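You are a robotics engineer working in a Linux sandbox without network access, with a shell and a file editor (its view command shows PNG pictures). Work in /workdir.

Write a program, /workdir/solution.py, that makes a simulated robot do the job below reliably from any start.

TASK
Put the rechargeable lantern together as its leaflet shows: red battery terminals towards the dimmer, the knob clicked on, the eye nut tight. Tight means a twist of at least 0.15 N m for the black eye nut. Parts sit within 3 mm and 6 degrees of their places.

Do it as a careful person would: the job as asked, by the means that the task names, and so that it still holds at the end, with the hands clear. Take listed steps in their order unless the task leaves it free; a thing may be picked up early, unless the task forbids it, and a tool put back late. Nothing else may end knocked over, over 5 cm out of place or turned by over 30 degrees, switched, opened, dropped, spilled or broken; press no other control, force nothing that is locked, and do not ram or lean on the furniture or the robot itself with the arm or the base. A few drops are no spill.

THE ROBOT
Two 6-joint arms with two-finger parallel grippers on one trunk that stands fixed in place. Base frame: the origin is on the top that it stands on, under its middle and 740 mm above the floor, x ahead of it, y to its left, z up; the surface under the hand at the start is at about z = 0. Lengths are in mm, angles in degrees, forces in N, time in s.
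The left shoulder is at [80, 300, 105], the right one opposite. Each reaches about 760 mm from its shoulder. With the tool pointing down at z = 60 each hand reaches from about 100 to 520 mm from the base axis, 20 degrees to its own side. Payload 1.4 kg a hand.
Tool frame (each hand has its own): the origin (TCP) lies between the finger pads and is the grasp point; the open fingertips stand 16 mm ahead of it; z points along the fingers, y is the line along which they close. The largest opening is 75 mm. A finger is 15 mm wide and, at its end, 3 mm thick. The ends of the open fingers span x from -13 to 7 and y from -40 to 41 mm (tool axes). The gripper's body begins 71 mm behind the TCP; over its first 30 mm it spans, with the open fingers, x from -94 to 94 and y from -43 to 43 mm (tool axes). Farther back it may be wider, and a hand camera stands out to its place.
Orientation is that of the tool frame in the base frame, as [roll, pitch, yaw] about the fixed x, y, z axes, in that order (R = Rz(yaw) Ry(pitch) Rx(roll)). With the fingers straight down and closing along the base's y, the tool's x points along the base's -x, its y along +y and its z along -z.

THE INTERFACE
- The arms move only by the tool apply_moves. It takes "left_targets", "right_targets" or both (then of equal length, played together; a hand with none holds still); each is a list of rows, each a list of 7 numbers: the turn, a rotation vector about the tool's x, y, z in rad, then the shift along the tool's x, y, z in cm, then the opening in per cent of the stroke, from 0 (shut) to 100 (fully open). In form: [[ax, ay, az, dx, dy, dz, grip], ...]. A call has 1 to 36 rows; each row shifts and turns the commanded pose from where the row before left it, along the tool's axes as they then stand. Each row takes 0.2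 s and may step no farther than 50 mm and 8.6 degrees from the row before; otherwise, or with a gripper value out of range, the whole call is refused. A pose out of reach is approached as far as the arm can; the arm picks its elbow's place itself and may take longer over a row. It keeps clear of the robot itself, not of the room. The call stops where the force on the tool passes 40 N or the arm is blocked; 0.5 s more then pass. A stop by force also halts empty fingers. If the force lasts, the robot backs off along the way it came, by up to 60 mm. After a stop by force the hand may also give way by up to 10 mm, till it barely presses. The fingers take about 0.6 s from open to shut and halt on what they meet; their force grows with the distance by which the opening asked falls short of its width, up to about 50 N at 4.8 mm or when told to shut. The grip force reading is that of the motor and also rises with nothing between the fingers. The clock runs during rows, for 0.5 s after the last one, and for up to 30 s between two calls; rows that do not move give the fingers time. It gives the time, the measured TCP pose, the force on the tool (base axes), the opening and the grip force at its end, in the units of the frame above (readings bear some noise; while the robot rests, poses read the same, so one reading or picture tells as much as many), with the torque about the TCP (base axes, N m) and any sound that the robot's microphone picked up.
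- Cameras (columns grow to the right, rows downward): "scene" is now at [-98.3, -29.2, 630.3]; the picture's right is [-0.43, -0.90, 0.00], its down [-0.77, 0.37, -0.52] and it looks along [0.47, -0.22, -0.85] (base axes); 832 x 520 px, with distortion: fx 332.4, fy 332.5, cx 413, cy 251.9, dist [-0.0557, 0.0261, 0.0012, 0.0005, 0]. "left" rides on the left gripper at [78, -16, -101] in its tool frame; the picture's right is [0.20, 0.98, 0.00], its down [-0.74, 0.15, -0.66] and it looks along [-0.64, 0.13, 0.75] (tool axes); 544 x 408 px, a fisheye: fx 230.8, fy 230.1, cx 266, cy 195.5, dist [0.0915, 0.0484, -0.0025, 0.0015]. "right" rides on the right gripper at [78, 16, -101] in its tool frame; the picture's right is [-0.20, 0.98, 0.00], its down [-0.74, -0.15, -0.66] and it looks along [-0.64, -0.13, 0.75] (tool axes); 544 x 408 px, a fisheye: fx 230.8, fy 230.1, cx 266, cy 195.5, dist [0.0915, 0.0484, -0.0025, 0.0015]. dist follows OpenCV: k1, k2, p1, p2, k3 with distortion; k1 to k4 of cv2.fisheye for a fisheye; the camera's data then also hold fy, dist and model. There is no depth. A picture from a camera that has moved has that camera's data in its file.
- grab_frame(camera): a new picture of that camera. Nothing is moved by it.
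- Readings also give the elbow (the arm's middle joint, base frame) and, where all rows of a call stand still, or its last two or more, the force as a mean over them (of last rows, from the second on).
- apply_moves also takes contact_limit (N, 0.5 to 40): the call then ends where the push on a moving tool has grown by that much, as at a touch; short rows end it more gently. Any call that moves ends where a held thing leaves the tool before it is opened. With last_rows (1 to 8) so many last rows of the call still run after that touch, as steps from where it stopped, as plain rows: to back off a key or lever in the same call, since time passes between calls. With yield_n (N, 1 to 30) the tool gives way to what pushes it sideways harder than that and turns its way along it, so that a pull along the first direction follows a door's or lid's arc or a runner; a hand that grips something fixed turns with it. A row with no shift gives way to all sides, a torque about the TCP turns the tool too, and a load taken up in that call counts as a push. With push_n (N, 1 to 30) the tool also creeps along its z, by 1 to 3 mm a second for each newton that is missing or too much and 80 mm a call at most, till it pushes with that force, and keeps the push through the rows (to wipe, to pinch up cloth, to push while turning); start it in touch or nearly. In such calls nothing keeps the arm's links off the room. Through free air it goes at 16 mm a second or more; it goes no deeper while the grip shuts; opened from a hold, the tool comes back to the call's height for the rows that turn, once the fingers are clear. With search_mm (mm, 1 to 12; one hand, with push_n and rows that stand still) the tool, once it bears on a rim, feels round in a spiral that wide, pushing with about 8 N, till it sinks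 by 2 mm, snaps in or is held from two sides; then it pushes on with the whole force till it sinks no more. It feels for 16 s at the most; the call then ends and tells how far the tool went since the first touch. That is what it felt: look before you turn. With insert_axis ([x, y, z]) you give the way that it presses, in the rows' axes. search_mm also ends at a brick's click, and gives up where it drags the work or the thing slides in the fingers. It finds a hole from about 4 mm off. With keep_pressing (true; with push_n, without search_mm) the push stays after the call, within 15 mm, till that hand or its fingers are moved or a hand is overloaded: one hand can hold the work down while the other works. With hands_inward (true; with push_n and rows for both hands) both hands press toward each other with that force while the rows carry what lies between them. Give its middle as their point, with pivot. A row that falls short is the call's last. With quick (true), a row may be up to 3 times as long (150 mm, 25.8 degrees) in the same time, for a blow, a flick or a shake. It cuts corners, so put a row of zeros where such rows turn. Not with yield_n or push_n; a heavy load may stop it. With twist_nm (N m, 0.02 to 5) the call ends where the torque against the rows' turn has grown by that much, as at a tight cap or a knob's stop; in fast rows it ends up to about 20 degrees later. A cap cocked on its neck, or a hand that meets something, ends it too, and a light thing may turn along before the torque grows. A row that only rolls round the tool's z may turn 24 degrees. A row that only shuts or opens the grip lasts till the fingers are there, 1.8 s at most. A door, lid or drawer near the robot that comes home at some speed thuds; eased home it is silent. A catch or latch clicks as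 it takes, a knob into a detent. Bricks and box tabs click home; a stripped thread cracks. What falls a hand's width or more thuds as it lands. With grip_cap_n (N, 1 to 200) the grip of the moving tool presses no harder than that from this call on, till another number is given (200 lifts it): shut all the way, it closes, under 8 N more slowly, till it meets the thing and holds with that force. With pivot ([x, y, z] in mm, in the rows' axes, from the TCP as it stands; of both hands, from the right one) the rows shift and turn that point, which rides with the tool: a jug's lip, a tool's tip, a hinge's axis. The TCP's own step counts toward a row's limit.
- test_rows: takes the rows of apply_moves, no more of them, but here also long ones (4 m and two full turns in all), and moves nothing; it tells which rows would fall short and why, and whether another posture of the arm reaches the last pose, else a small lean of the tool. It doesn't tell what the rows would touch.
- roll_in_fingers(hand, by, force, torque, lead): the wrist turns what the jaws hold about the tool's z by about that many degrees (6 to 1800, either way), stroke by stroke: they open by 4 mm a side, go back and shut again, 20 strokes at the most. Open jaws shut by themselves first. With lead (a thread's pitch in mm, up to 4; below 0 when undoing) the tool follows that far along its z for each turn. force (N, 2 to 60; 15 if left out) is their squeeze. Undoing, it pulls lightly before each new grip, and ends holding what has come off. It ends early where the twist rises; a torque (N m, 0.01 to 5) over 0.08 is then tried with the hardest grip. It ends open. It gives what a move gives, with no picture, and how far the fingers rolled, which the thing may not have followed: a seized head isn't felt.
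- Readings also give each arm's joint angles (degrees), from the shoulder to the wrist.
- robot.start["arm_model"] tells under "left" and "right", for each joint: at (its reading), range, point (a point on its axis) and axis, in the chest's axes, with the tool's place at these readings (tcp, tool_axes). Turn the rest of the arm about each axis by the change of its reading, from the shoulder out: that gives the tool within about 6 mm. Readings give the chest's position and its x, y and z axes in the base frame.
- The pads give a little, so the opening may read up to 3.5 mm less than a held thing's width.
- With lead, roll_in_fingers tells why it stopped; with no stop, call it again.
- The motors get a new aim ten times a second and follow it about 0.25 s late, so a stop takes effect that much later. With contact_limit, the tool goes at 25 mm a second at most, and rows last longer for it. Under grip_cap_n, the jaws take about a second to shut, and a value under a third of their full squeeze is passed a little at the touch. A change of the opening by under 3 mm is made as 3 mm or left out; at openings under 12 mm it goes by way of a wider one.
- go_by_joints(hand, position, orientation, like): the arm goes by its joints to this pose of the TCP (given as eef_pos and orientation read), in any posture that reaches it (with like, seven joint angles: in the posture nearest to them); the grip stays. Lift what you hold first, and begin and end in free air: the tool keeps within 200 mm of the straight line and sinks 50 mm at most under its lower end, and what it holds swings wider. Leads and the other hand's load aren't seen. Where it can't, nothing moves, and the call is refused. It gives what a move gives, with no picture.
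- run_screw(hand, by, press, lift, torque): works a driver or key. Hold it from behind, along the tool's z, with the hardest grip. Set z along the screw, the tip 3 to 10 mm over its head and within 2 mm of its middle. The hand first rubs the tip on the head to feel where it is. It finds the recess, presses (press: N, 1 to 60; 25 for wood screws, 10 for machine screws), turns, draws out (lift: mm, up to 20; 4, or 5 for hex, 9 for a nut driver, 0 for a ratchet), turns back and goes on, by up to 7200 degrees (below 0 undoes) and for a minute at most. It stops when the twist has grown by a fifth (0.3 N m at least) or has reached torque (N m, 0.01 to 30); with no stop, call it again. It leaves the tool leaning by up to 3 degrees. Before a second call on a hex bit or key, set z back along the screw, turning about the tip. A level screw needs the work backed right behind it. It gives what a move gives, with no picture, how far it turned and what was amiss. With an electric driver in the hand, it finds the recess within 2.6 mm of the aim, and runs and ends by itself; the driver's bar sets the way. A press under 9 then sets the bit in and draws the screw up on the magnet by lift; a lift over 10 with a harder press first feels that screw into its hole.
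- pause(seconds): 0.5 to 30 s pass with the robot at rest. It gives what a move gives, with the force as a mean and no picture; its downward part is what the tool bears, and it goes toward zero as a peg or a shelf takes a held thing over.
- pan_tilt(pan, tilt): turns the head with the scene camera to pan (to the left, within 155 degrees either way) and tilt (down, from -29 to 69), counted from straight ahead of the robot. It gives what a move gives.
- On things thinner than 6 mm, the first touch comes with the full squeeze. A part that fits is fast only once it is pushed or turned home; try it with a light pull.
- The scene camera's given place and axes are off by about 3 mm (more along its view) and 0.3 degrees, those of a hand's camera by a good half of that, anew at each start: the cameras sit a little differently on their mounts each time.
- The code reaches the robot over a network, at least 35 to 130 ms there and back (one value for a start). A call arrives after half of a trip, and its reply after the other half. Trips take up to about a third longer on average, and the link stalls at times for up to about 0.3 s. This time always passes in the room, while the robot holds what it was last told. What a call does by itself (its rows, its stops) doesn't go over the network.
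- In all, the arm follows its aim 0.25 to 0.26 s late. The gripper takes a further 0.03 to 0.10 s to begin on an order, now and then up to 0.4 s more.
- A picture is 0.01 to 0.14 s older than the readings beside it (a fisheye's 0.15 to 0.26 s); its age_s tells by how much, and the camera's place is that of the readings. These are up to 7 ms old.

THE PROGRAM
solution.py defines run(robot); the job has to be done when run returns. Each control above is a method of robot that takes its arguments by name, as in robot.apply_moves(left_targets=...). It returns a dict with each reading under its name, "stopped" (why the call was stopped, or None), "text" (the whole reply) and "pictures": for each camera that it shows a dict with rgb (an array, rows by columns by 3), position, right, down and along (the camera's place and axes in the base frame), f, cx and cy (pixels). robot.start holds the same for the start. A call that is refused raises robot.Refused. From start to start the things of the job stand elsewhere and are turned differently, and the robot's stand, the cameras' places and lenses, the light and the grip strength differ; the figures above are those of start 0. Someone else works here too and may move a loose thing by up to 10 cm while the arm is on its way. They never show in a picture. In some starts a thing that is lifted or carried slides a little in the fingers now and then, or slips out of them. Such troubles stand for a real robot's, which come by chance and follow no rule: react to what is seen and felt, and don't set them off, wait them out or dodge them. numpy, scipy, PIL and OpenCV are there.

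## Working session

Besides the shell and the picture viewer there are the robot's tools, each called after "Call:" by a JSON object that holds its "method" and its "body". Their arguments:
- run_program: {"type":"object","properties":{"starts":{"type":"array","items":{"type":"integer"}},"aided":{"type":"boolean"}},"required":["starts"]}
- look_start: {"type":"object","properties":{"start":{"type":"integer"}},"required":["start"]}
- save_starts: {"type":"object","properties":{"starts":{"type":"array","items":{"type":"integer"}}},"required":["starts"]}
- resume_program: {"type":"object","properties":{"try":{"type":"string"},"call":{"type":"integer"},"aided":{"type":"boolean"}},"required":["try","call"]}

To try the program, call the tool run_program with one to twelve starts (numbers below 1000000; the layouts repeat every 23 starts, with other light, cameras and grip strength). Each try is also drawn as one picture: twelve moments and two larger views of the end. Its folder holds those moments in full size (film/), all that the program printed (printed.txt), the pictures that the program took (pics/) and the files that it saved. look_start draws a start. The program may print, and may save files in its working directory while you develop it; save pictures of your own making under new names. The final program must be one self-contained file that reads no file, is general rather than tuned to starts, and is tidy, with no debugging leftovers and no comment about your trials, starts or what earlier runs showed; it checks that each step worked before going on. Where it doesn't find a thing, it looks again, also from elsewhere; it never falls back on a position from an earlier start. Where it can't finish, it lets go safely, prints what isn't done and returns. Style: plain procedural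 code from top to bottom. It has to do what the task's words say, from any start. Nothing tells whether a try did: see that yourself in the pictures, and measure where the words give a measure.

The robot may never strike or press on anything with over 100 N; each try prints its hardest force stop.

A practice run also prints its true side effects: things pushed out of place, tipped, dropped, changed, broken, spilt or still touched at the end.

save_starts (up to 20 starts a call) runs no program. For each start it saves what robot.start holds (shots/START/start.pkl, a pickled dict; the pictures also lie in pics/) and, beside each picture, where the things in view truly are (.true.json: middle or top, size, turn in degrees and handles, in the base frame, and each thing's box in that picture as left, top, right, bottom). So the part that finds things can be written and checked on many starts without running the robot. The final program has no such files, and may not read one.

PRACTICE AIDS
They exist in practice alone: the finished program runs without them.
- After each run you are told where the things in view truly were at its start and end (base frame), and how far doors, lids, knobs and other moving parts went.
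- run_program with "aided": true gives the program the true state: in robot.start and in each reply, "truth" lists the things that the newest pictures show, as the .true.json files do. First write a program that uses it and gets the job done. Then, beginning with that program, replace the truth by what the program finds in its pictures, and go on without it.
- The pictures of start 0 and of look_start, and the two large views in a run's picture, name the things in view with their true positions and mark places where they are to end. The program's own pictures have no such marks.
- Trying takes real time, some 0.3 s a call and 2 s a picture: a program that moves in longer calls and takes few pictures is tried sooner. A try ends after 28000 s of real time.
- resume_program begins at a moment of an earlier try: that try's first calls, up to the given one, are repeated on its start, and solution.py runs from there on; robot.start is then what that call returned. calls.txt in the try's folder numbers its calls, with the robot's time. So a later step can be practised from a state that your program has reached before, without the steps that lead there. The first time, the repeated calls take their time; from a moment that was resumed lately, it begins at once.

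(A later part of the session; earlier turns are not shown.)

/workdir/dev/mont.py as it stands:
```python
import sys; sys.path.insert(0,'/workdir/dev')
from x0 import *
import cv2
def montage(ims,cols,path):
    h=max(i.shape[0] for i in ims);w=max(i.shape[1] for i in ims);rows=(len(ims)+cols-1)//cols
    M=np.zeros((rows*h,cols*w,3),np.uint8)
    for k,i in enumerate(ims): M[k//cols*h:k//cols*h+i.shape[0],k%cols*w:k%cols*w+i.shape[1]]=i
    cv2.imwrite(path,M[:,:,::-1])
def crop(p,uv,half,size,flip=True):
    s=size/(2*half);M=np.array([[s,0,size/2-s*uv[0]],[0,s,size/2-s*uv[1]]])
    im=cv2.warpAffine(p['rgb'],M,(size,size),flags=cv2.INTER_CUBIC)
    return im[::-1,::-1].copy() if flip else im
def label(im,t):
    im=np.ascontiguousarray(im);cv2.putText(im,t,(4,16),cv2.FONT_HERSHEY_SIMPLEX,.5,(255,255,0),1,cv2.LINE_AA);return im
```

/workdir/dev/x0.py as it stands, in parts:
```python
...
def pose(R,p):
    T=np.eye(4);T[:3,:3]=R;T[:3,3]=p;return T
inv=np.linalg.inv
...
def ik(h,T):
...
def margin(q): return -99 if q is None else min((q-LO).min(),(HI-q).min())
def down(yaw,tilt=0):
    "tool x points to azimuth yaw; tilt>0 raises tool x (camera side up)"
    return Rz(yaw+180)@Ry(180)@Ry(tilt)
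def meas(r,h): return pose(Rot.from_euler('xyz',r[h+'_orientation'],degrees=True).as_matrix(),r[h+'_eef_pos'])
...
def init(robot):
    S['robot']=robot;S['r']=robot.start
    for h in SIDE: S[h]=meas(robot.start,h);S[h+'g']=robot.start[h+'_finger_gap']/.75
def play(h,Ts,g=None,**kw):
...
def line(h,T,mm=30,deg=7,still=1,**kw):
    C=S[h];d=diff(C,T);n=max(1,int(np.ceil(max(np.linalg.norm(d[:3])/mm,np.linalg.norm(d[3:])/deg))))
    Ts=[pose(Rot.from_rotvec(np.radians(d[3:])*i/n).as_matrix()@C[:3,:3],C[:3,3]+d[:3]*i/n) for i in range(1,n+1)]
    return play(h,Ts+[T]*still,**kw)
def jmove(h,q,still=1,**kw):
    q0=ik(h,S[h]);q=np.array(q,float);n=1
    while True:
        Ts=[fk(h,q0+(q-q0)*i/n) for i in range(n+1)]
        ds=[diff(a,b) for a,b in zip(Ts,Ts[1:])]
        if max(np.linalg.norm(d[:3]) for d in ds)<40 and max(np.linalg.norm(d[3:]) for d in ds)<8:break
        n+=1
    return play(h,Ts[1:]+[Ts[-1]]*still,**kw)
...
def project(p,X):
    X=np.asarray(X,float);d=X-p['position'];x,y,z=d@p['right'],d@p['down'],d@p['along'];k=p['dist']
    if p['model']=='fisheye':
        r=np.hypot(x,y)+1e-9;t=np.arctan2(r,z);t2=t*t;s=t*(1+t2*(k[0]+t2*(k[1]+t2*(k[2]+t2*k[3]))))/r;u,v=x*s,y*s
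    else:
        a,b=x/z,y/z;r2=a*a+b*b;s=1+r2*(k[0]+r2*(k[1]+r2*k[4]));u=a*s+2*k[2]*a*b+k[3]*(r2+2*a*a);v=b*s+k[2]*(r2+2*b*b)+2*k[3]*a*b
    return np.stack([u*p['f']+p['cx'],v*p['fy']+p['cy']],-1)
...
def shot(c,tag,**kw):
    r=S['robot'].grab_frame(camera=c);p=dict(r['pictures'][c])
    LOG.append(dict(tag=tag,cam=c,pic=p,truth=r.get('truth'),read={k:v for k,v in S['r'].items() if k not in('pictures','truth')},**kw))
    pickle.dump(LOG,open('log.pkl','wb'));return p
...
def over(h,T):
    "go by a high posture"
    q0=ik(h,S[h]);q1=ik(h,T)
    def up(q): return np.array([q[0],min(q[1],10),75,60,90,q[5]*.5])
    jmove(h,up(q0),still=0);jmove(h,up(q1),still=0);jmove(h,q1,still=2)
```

View /workdir/tmp/a.png

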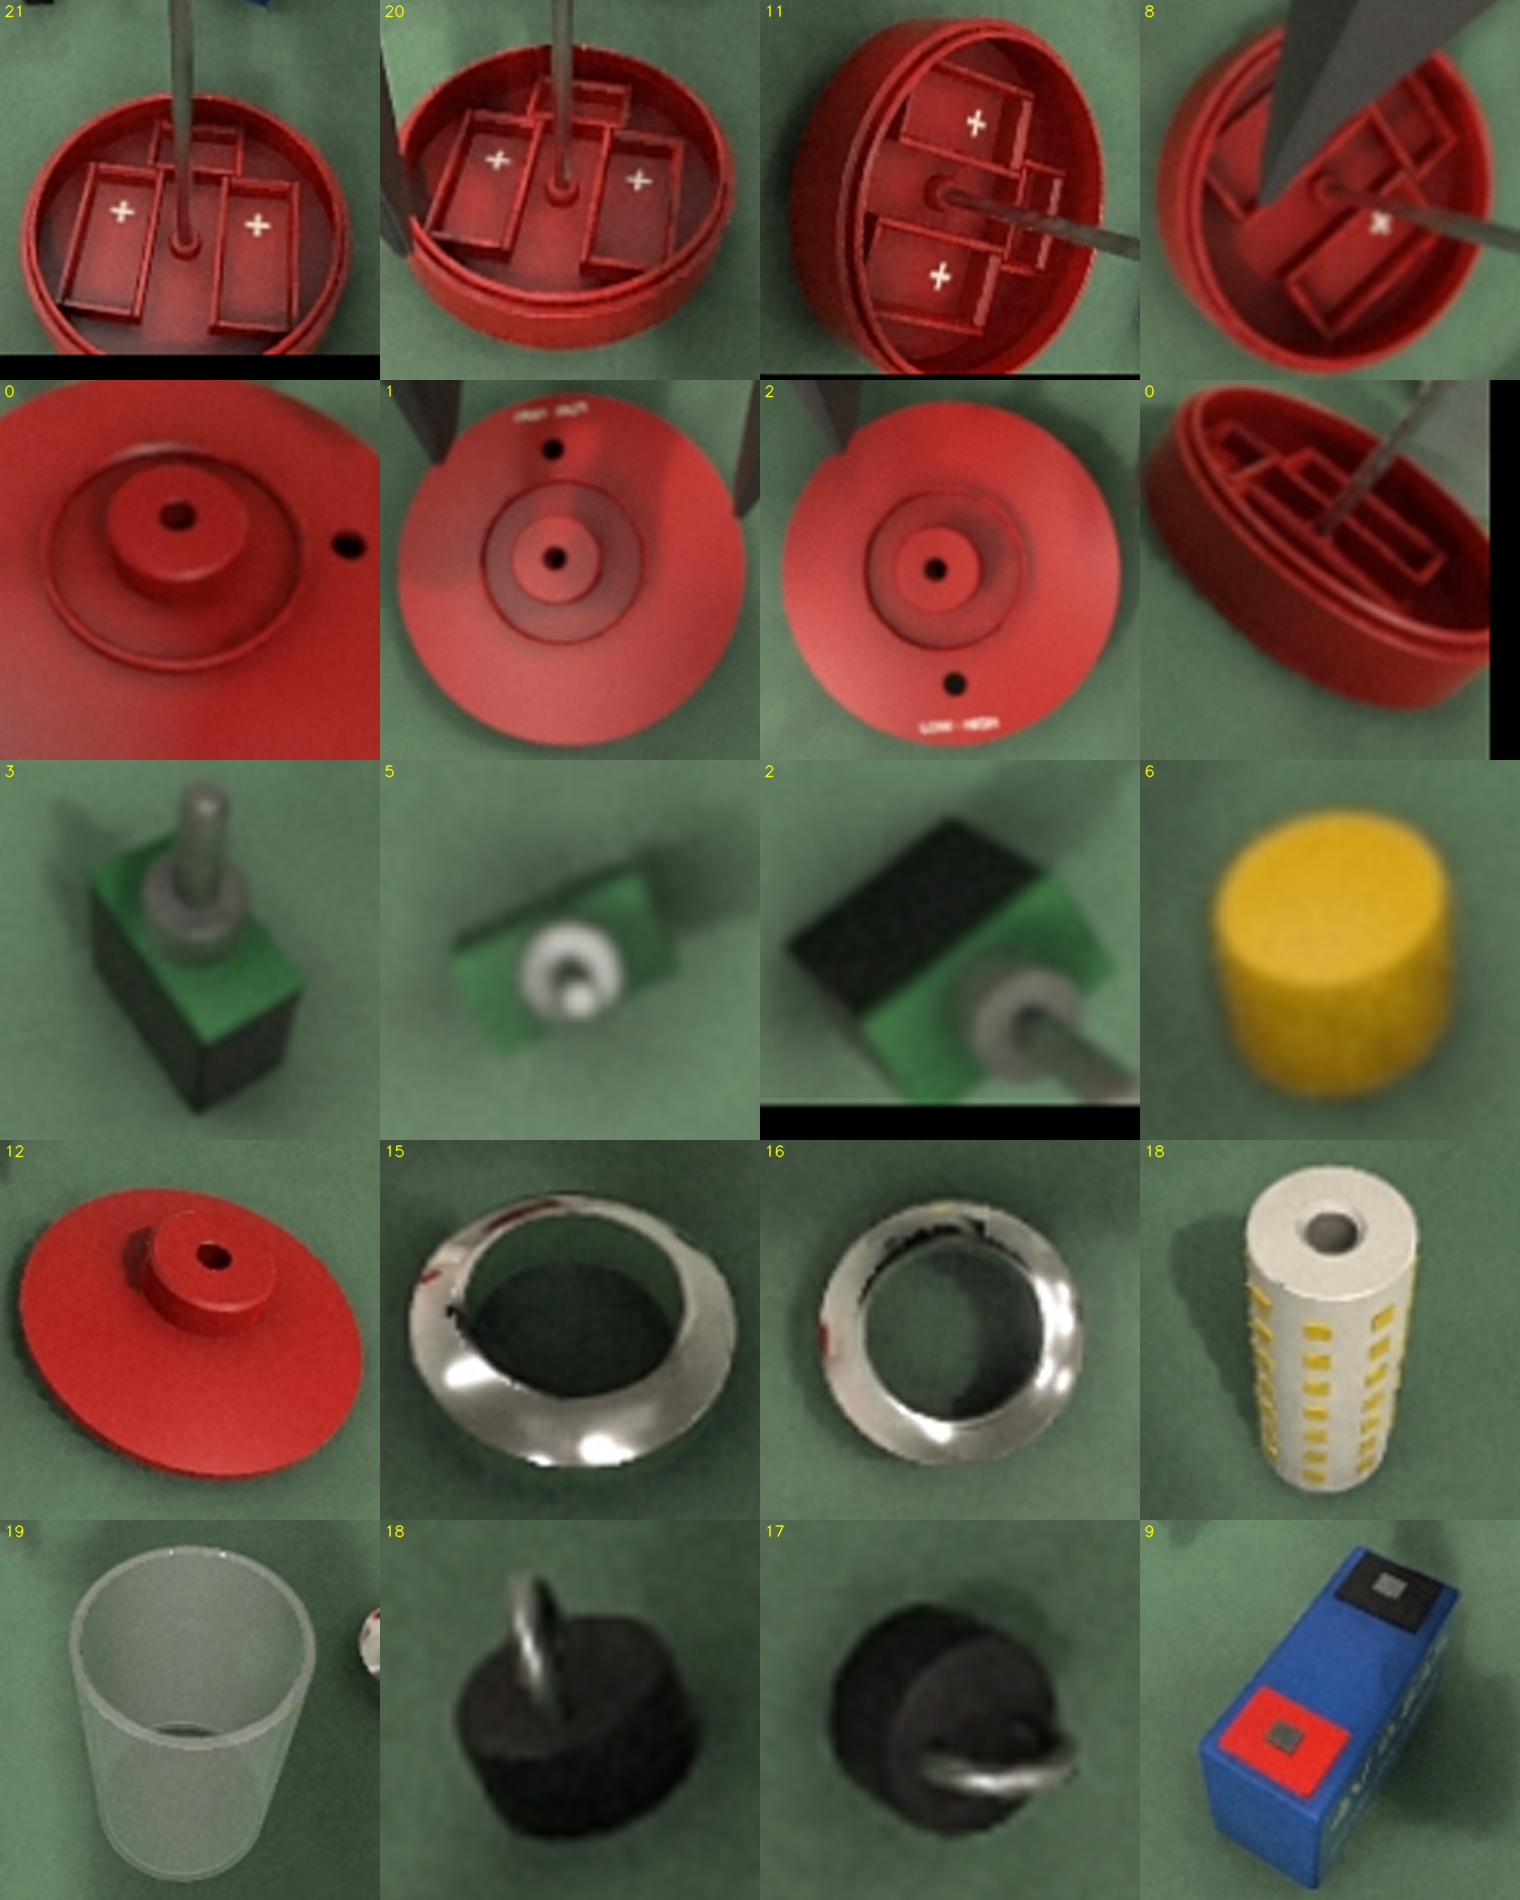

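```bash
cd /workdir; cat dev/x0.py > solution.py; cat >> solution.py <<'EOF'
def run(robot):
    init(robot);tr={t['name']:t for t in robot.start['truth']}
    jmove('left',[-20,0,75,60,90,0])
    h='right'
    jmove(h,[0,0,75,60,90,0])
    for y in (-110,-10,90):
      for x,z,t in ((540,170,-35),(570,260,-40)):
        T=pose(down(200,t),[x-y*.18,y,z])
        if margin(ik(h,T))<1: print('no leaf',x,y);continue
        if y==-110 and z<200: over(h,T)
        else: jmove(h,ik(h,T))
        shot(h,'leaflet')
    jmove(h,[20,0,75,60,90,0])
    # gripper seen by the other hand
    TL=pose(down(90,-50),[250,90,260]);print(ik('left',TL))
    jmove('left',ik('left',TL))
    for roll in (-90,-45,0,45,90):
        T=pose(down(180+roll,0),[250,-90,165])
        T[:3,3]=np.array([250,-70,165])+T[:3,0]*44
        if margin(ik(h,T))<1: print('no',roll);continue
        jmove(h,ik(h,T));shot('left','grip',T=T)
    T=pose(down(180,0),[206,-70,165]);jmove(h,ik(h,T));play(h,[T]*4,g=0);shot('left','grip',T=T);shot('right','shut');shot('scene','s')
    play(h,[T]*4,g=37);shot('right','half')
EOF
```

```text
(no output)
```

Call:
{"method": "run_program", "body": {"starts": [4], "aided": true}}

```text
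start 4: the program ran to its end; ended at 31 s after 23 calls; force stops 0; side effects: none; picture: runs/007_start4/film.png
truly, at the start (base frame, mm): lantern base middle [379.0, 8.0, 79.0], turned 116.0 degrees; blue battery middle [521.0, 68.0, 17.0], turned -1.0 degrees; blue battery middle [204.0, -80.0, 17.0], turned -76.0 degrees; dimmer switch middle [460.0, 152.0, 27.0], turned -145.0 degrees; lantern deck middle [317.0, 233.0, 18.0], turned 10.0 degrees; reflector ring middle [494.0, -194.0, 7.0], turned 7.0 degrees; lamp column middle [514.0, -383.0, 32.0], turned 14.0 degrees; clear globe middle [430.0, -122.0, 42.0], turned 44.0 degrees; lantern hood middle [367.0, -311.0, 14.0], turned 141.0 degrees; yellow dimmer knob middle [265.0, 105.0, 8.0], turned -161.0 degrees; black eye nut middle [639.0, -281.0, 15.0], turned -172.0 degrees; lantern leaflet middle [673.0, -3.0, 133.0], turned -80.0 degrees
truly, at the end (base frame, mm): lantern base middle [379.0, 8.0, 79.0], turned 116.0 degrees; blue battery middle [521.0, 68.0, 17.0], turned -1.0 degrees; blue battery middle [204.0, -80.0, 17.0], turned -76.0 degrees; dimmer switch middle [460.0, 152.0, 27.0], turned -145.0 degrees; lantern deck middle [317.0, 233.0, 18.0], turned 10.0 degrees; reflector ring middle [494.0, -194.0, 7.0], turned 7.0 degrees; lamp column middle [514.0, -383.0, 32.0], turned 14.0 degrees; clear globe middle [430.0, -122.0, 42.0], turned 44.0 degrees; lantern hood middle [367.0, -311.0, 14.0], turned 141.0 degrees; yellow dimmer knob middle [265.0, 105.0, 8.0], turned -161.0 degrees; black eye nut middle [639.0, -281.0, 15.0], turned -172.0 degrees
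no leaf 570 -110
no leaf 540 -10
no leaf 570 -10
no leaf 540 90
no leaf 570 90
[ 30.27 -14.91  94.34  69.58  48.58 -47.76]
no -90
```

```bash
cd /workdir; python3 - <<'EOF'
import sys; sys.path.insert(0,'/workdir/dev')
from mont import *
L=pickle.load(open('/workdir/runs/007_start4/log.pkl','rb'))
print([e['tag'] for e in L])
ims=[label(e['pic']['rgb'][::-1,::-1].copy() if e['cam']!='scene' else e['pic']['rgb'][:408,144:688].copy(),f"{i} {e['tag']}") for i,e in enumerate(L)]
montage(ims,3,'/workdir/tmp/a.png')
EOF
```

```text
['leaflet', 'grip', 'grip', 'grip', 'grip', 'grip', 'shut', 's', 'half']
```

View /workdir/tmp/a.png

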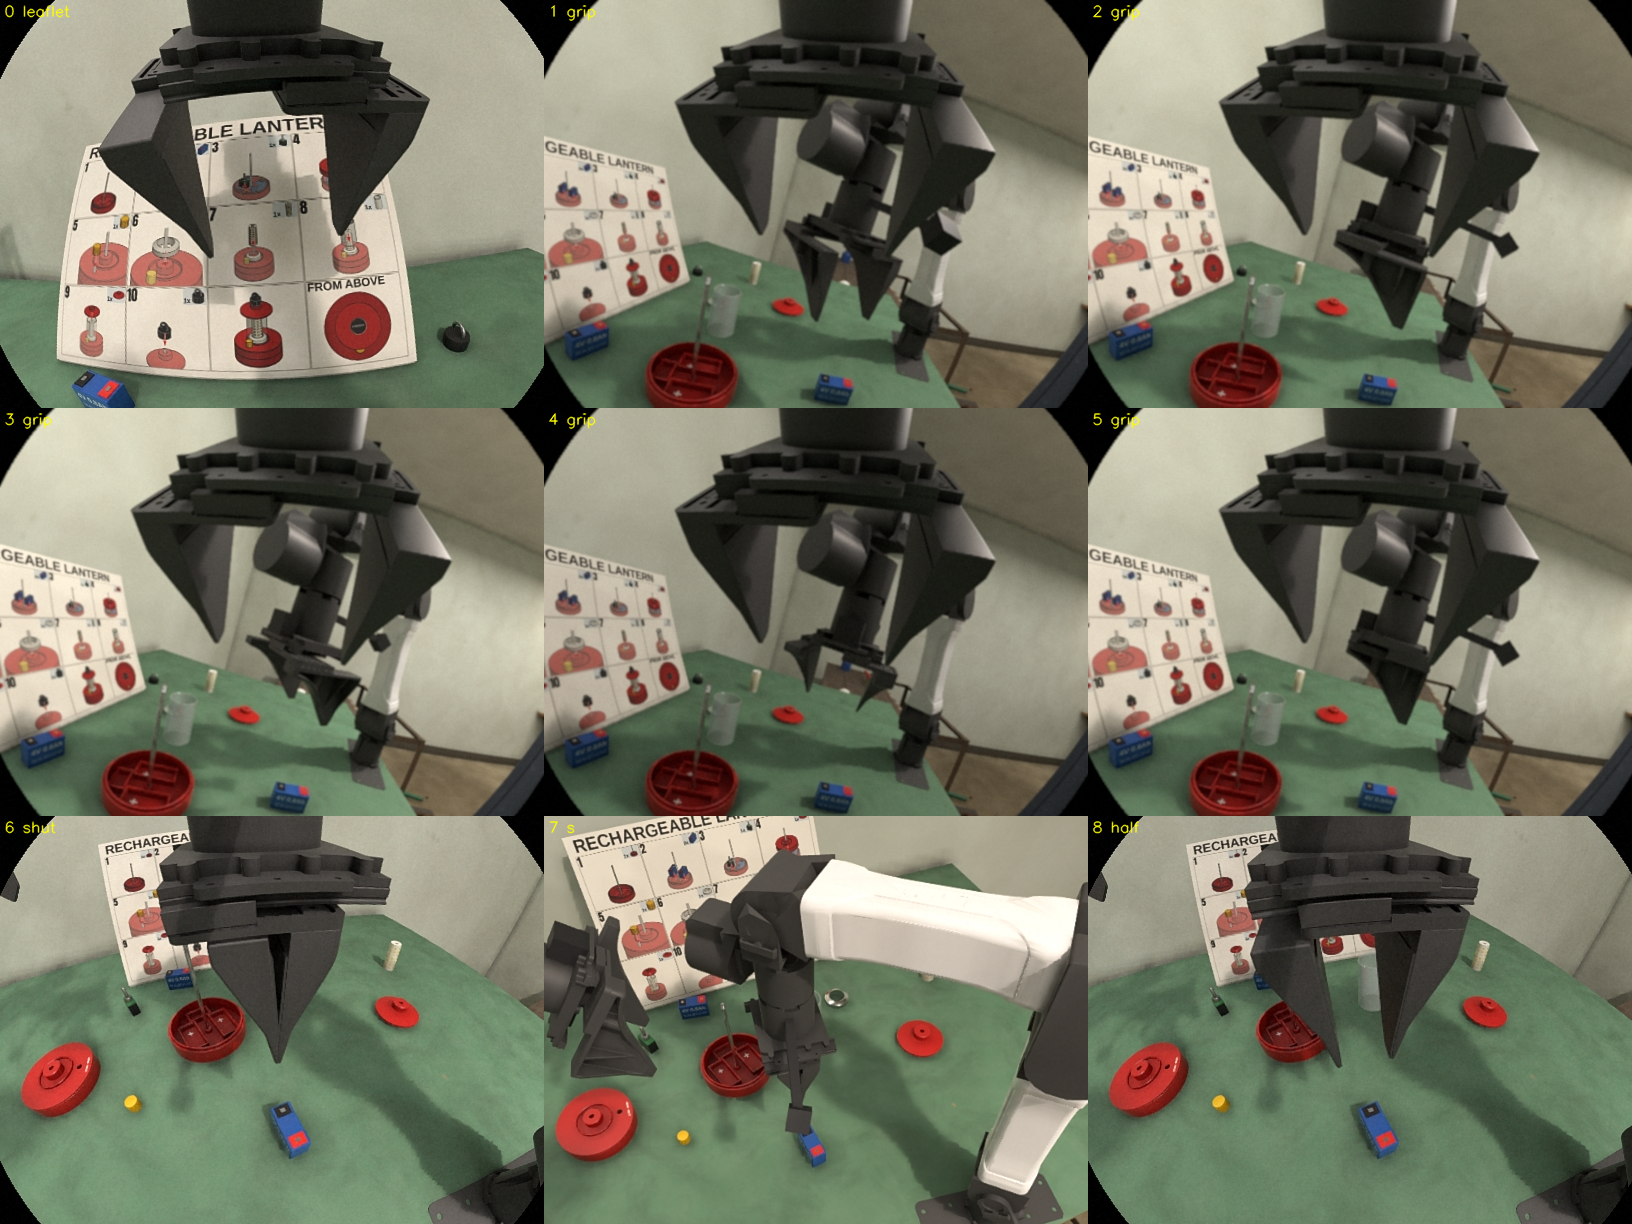

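```bash
cd /workdir; python3 - <<'EOF'
import sys; sys.path.insert(0,'/workdir/dev')
from mont import *
L=pickle.load(open('/workdir/runs/007_start4/log.pkl','rb'))
def g(im,k=.6): return (255*(im/255.)**k).astype(np.uint8)
ims=[]
for i in (1,2,4,5):
    p=L[i]['pic'];T=meas(L[i]['read'],'right')
    uv=project(p,(T@[-20,0,-80,1])[:3]);im=g(crop(p,uv,110,700,False))
    s=700/220
    for X in ([0,0,0],[78,16,-101],[-44,0,-166],[-44,0,-71],[-94,0,-71],[0,0,-71]):
        a=(project(p,(T@[*X,1])[:3])-uv)*s+350;cv2.circle(im,tuple(a.astype(int)),4,(255,255,0),-1)
    ims.append(label(im[::-1,::-1].copy(),str(i)))
montage(ims,2,'/workdir/tmp/a.png')
p=L[0]['pic']
montage([crop(p,(543-u,407-v),52,400) for u,v in ((103,255),(165,255),(255,250),(255,180),(95,325),(165,330),(258,330),(357,325))],4,'/workdir/tmp/b.png')
EOF
```

```text
(no output)
```

View /workdir/tmp/a.png

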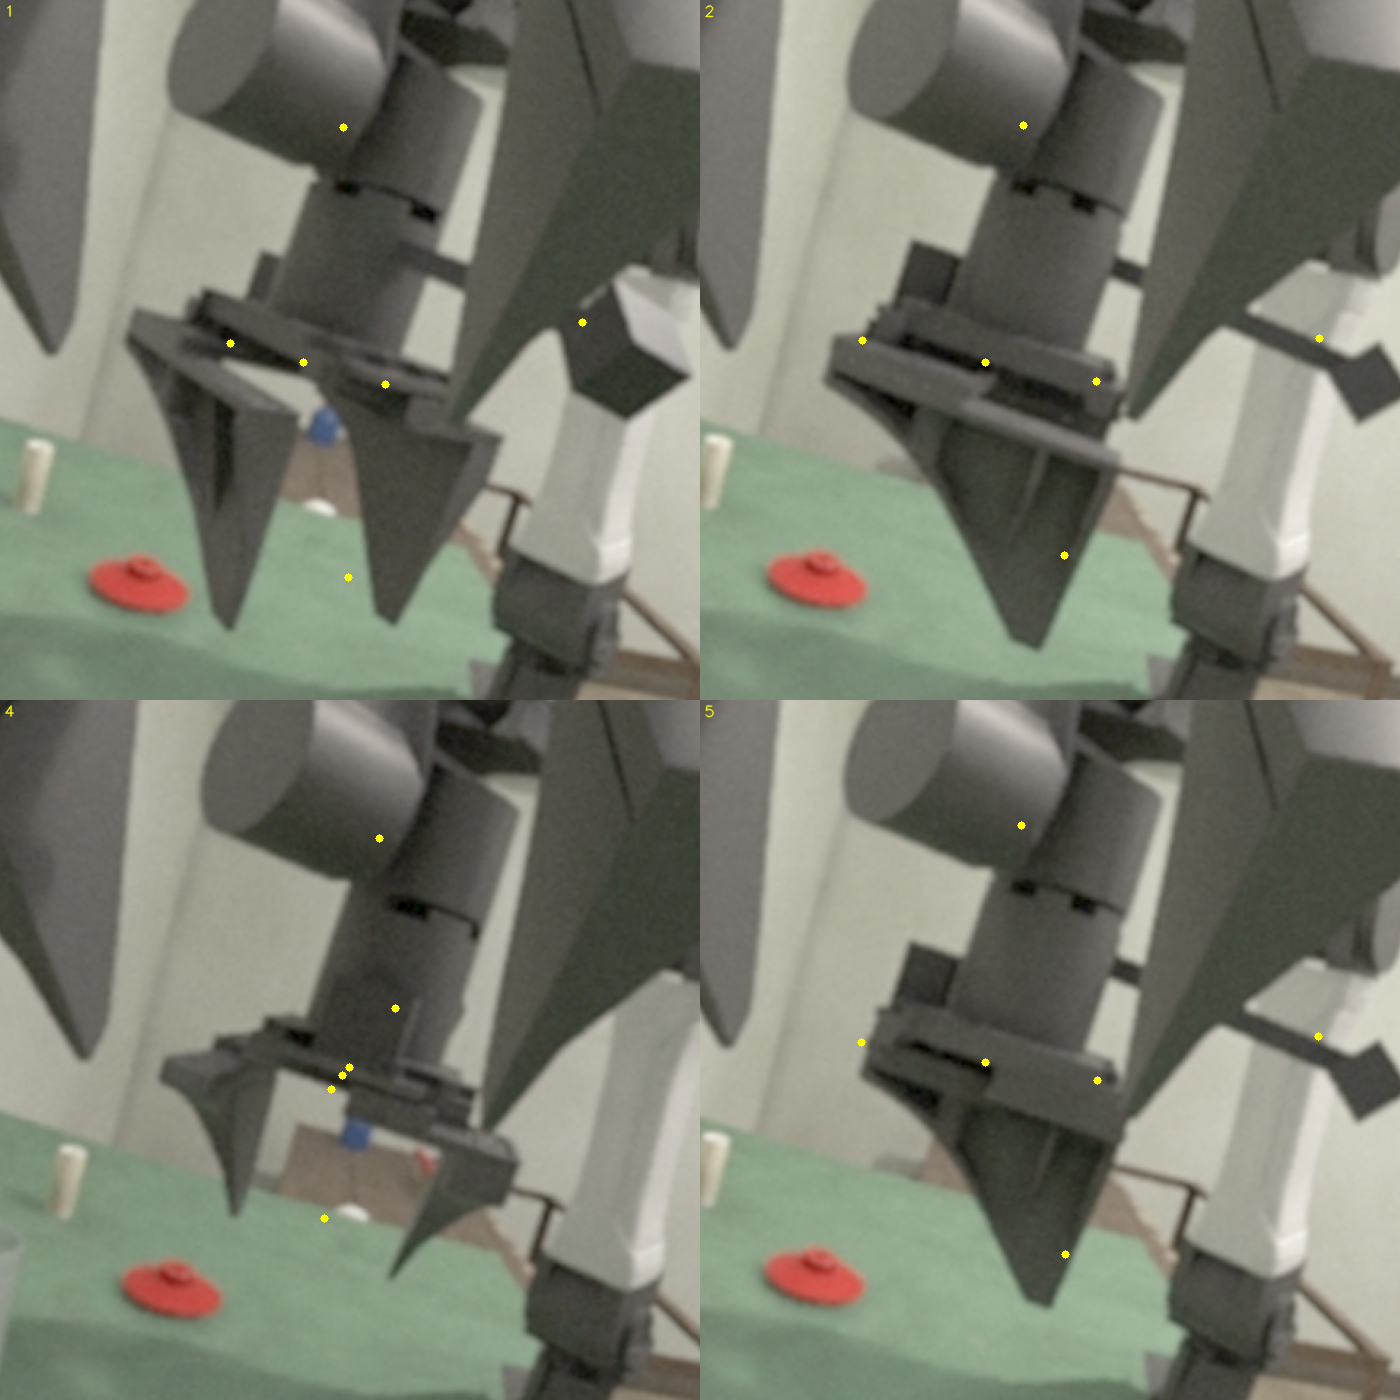

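View /workdir/tmp/b.png

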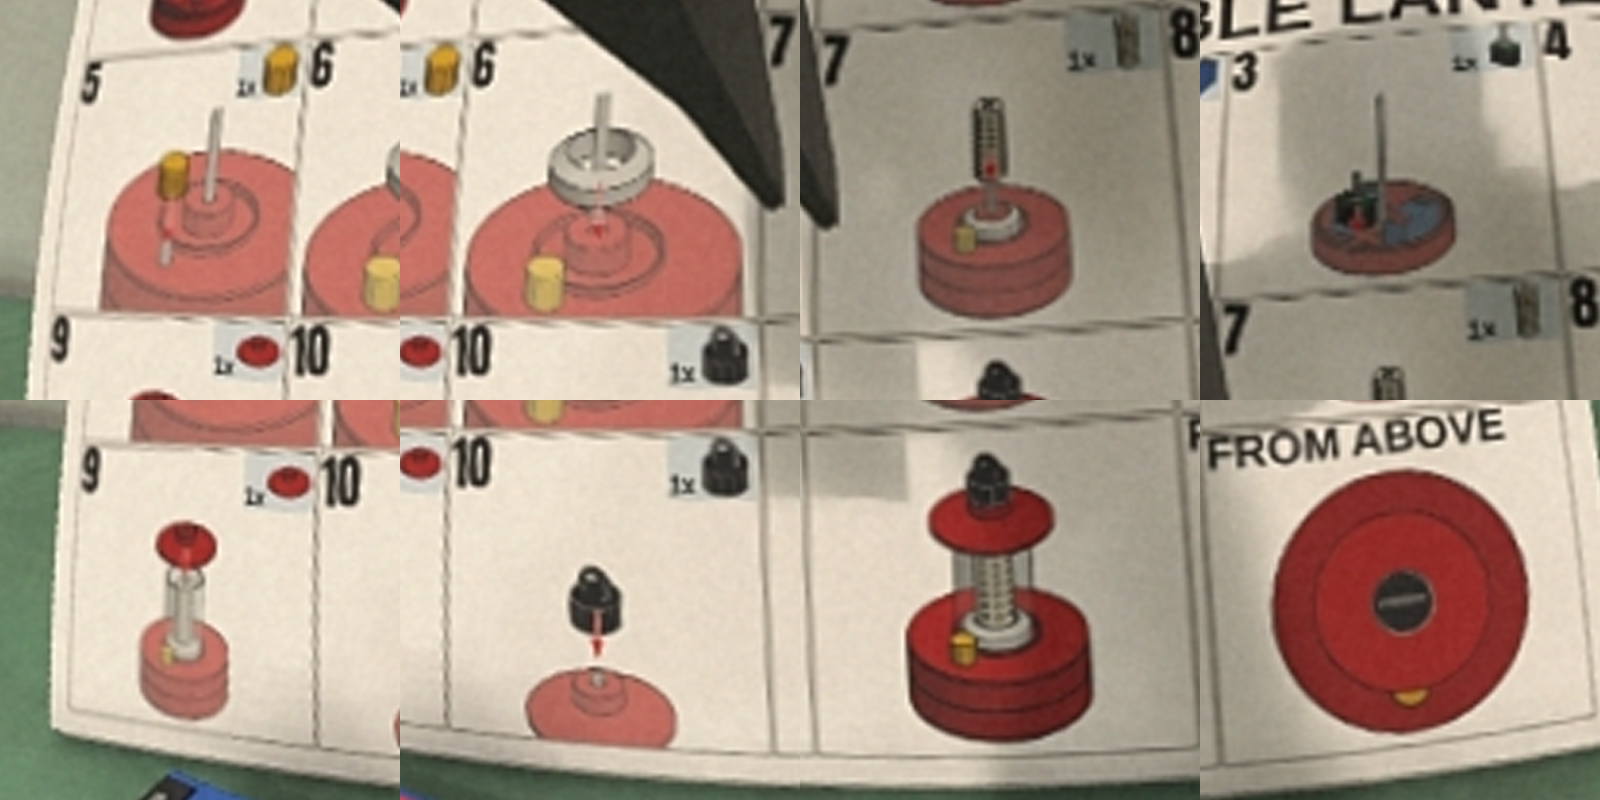

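```bash
cd /workdir; python3 - <<'EOF'
import sys; sys.path.insert(0,'/workdir/dev')
from mont import *
L=pickle.load(open('/workdir/runs/007_start4/log.pkl','rb'))
L0=pickle.load(open('/workdir/runs/006_start4/log.pkl','rb'))
def g(im,k=.55): return (255*(im/255.)**k).astype(np.uint8)
ims=[]
for e in (L0[18],L[8]):
    p=e['pic'];print(e['read']['right_finger_gap'])
    T=meas(e['read'],'right');C=pose(np.array([p['right'],p['down'],p['along']]).T,p['position']);print((inv(T)@C)[:3].round(3).tolist(),p['f'],p['fy'],p['cx'],p['cy'],p['dist'].tolist())
    im=g(cv2.resize(p['rgb'][140:408,100:460],None,fx=3,fy=3,interpolation=cv2.INTER_CUBIC))
    for u in range(100,460,20):
        cv2.line(im,((u-100)*3+1,0),((u-100)*3+1,8),(255,255,0),1);cv2.putText(im,str(u),((u-100)*3-10,20),0,.35,(255,255,0))
    for v in range(140,408,20):
        cv2.line(im,(0,(v-140)*3+1),(8,(v-140)*3+1),(255,255,0),1);cv2.putText(im,str(v),(10,(v-140)*3+5),0,.35,(255,255,0))
    ims.append(im)
montage(ims,1,'/workdir/tmp/a.png')
EOF
```

```text
74.9
[[-0.203, -0.739, -0.643, 77.684], [0.979, -0.153, -0.133, 15.051], [0.0, -0.656, 0.755, -99.917]] 230.8 230.1 266.0 195.5 [0.0915, 0.0484, -0.0025, 0.0015]
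28.2
[[-0.203, -0.738, -0.643, 77.599], [0.979, -0.153, -0.133, 15.385], [-0.0, -0.657, 0.754, -100.082]] 230.8 230.1 266.0 195.5 [0.0915, 0.0484, -0.0025, 0.0015]
```

View /workdir/tmp/a.png

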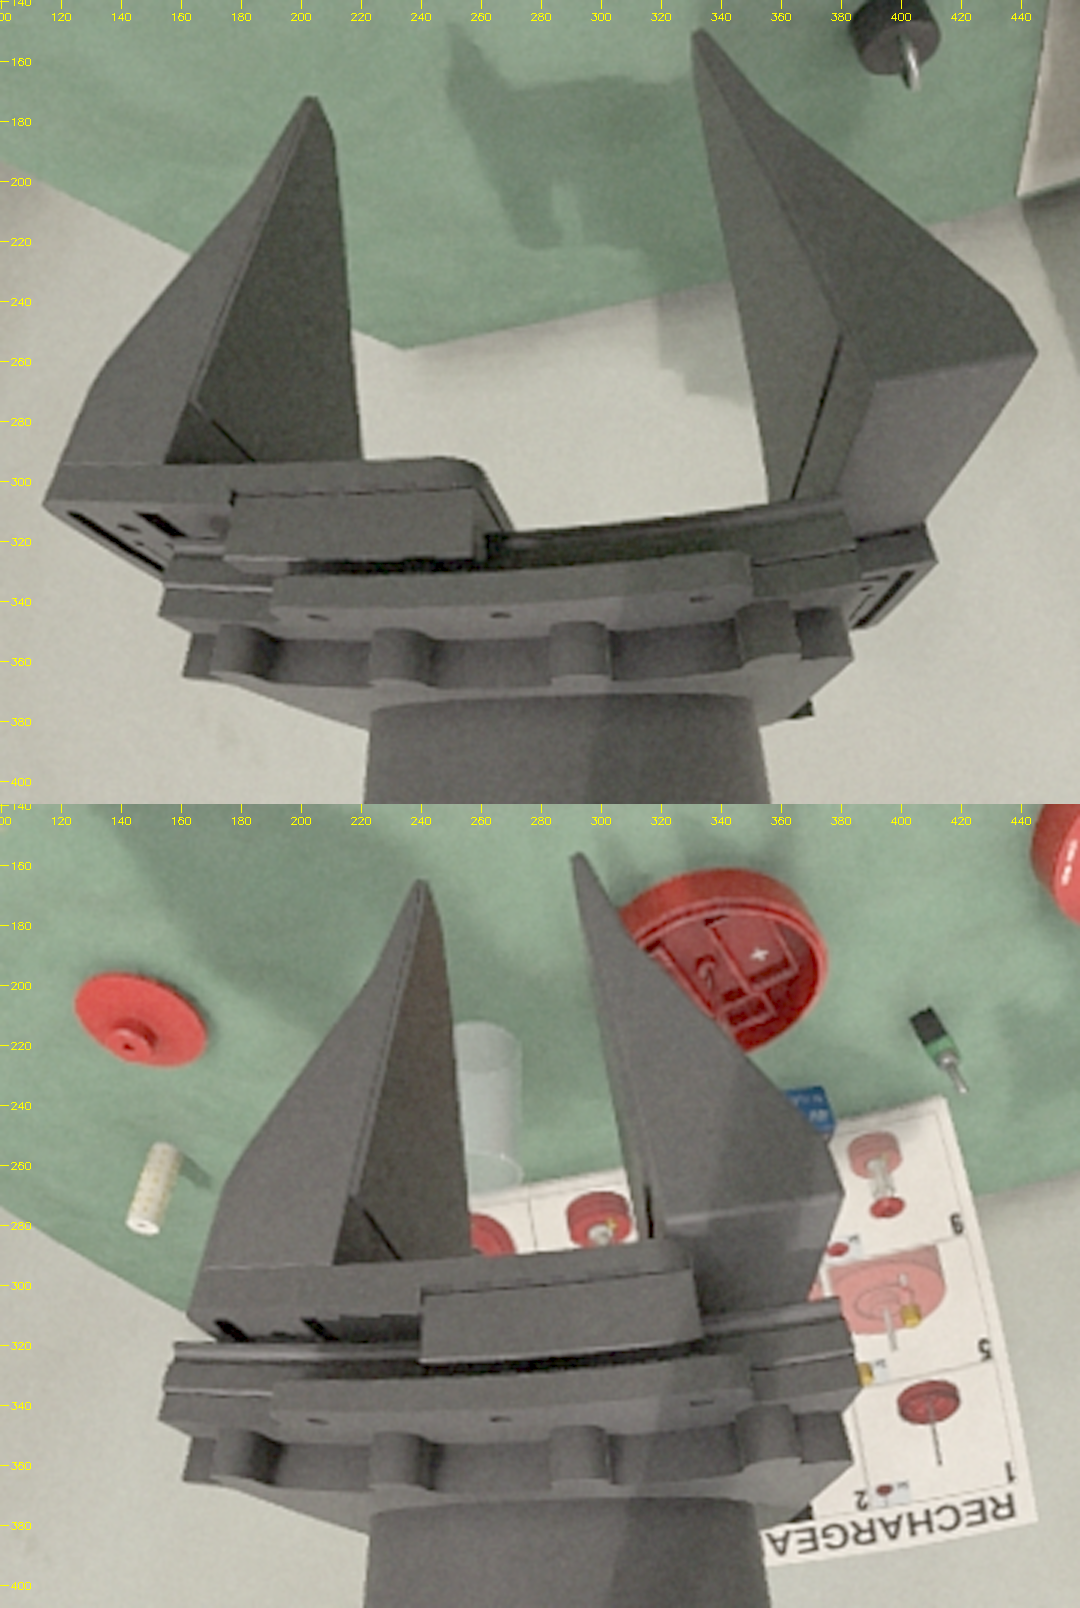

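```bash
cd /workdir; cat >> dev/mont.py <<'EOF'
def unproject(p,uv):
    uv=np.asarray(uv,float);x=(uv[...,0]-p['cx'])/p['f'];y=(uv[...,1]-p['cy'])/p['fy'];k=p['dist']
    if p['model']=='fisheye':
        r=np.hypot(x,y)+1e-9;t=r.copy()
        for _ in range(20): t2=t*t;t=t-(t*(1+t2*(k[0]+t2*(k[1]+t2*(k[2]+t2*k[3]))))-r)/(1+t2*(3*k[0]+t2*(5*k[1]+t2*(7*k[2]+9*t2*k[3]))))
        return np.stack([np.sin(t)*x/r,np.sin(t)*y/r,np.cos(t)],-1)
def campose(p): return pose(np.array([p['right'],p['down'],p['along']]).T,p['position'])
EOF
python3 - <<'EOF'
import sys; sys.path.insert(0,'/workdir/dev')
from mont import *
L=pickle.load(open('/workdir/runs/007_start4/log.pkl','rb'))
p=L[8]['pic'];C=inv(meas(L[8]['read'],'right'))@campose(p)
def ray(x,y): 
    return C[:3,:3]@unproject(p,[(x-1)/3+100,(y%804-1)/3+140])
for n,a,b,s in (('tip-',(310,97),(421,880),-1),('inner far tip-',(333,135),(441,925),-1),('knee-',(195,402),(355,1197),-1),('outer knee-',(105,365),(232,1165),-1),('root out-',(62,465),(208,1270),-1),('root in-',(163,463),(331,1265),-1),('rail out-',(45,505),(187,1315),-1),('slide end-',(470,465),(680,1240),-1),
  ('tip+',(699,30),(578,853),1),('corner+',(1037,352),(845,1193),1),('out knee+',(1005,297),(822,1140),1),('in corner+',(877,380),(668,1220),1),('knee+',(842,337),(648,1187),1),('root+',(925,522),(812,1295),1)):
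    o1=C[:3,3]-[0,s*74.9/2,0];o2=C[:3,3]-[0,s*28.2/2,0];d1=ray(*a);d2=ray(*b)
    t=np.linalg.lstsq(np.c_[d1,-d2],o2-o1,rcond=None)[0];print(n,(o1+t[0]*d1+o2+t[1]*d2)/2,np.linalg.norm(o1+t[0]*d1-o2-t[1]*d2).round(2))
for n,a,y in (('back edge-',(362,458),-37.5),('back edge-',(350,300),-37.5),('back edge+',(768,500),37.5),('back edge+',(730,250),37.5),('back edge+',(695,70),37.5)):
    d=ray(*a);print(n,C[:3,3]+d*(y-C[1,3])/d[1])
for n,a,x in (('rail',(160,613),0),('rail',(856,540),0),('rail',(270,590),3),('rail',(750,560),3),('plate',(183,675),-3),('plate',(853,657),-3)):
    d=ray(*a);print(n,C[:3,3]+d*(x-C[0,3])/d[0])
EOF
```

```text
tip- [ 8.15 -0.34 12.06] 0.01
inner far tip- [-2.49  0.85 11.76] 0.97
knee- [  6.99  -3.48 -55.76] 0.18
outer knee- [  3.87 -25.32 -46.63] 0.75
root out- [  8.46 -20.93 -65.76] 0.2
root in- [  7.77  -4.88 -65.22] 0.35
rail out- [  5.16 -24.65 -70.17] 0.28
slide end- [  6.37  34.72 -65.98] 0.66
tip+ [ 7.27  2.1  13.24] 0.08
corner+ [  6.95  25.41 -63.5 ] 0.14
out knee+ [  7.79  24.78 -56.36] 0.52
in corner+ [  7.95   5.51 -63.69] 0.22
knee+ [  6.64   3.94 -57.58] 1.76
root+ [-48.98  29.83 -58.38] 9.82
back edge- [-43.49 -37.5  -39.65]
back edge- [-26.28 -37.5  -12.62]
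back edge+ [-44.56  37.5  -55.62]
back edge+ [-18.74  37.5  -19.41]
back edge+ [ 1.46 37.5   8.54]
rail [  0.   -42.57 -81.56]
rail [  0.    37.61 -77.82]
rail [  3.   -26.4  -79.05]
rail [  3.    25.71 -78.96]
plate [ -3.   -39.36 -88.  ]
plate [ -3.    34.84 -88.81]
```

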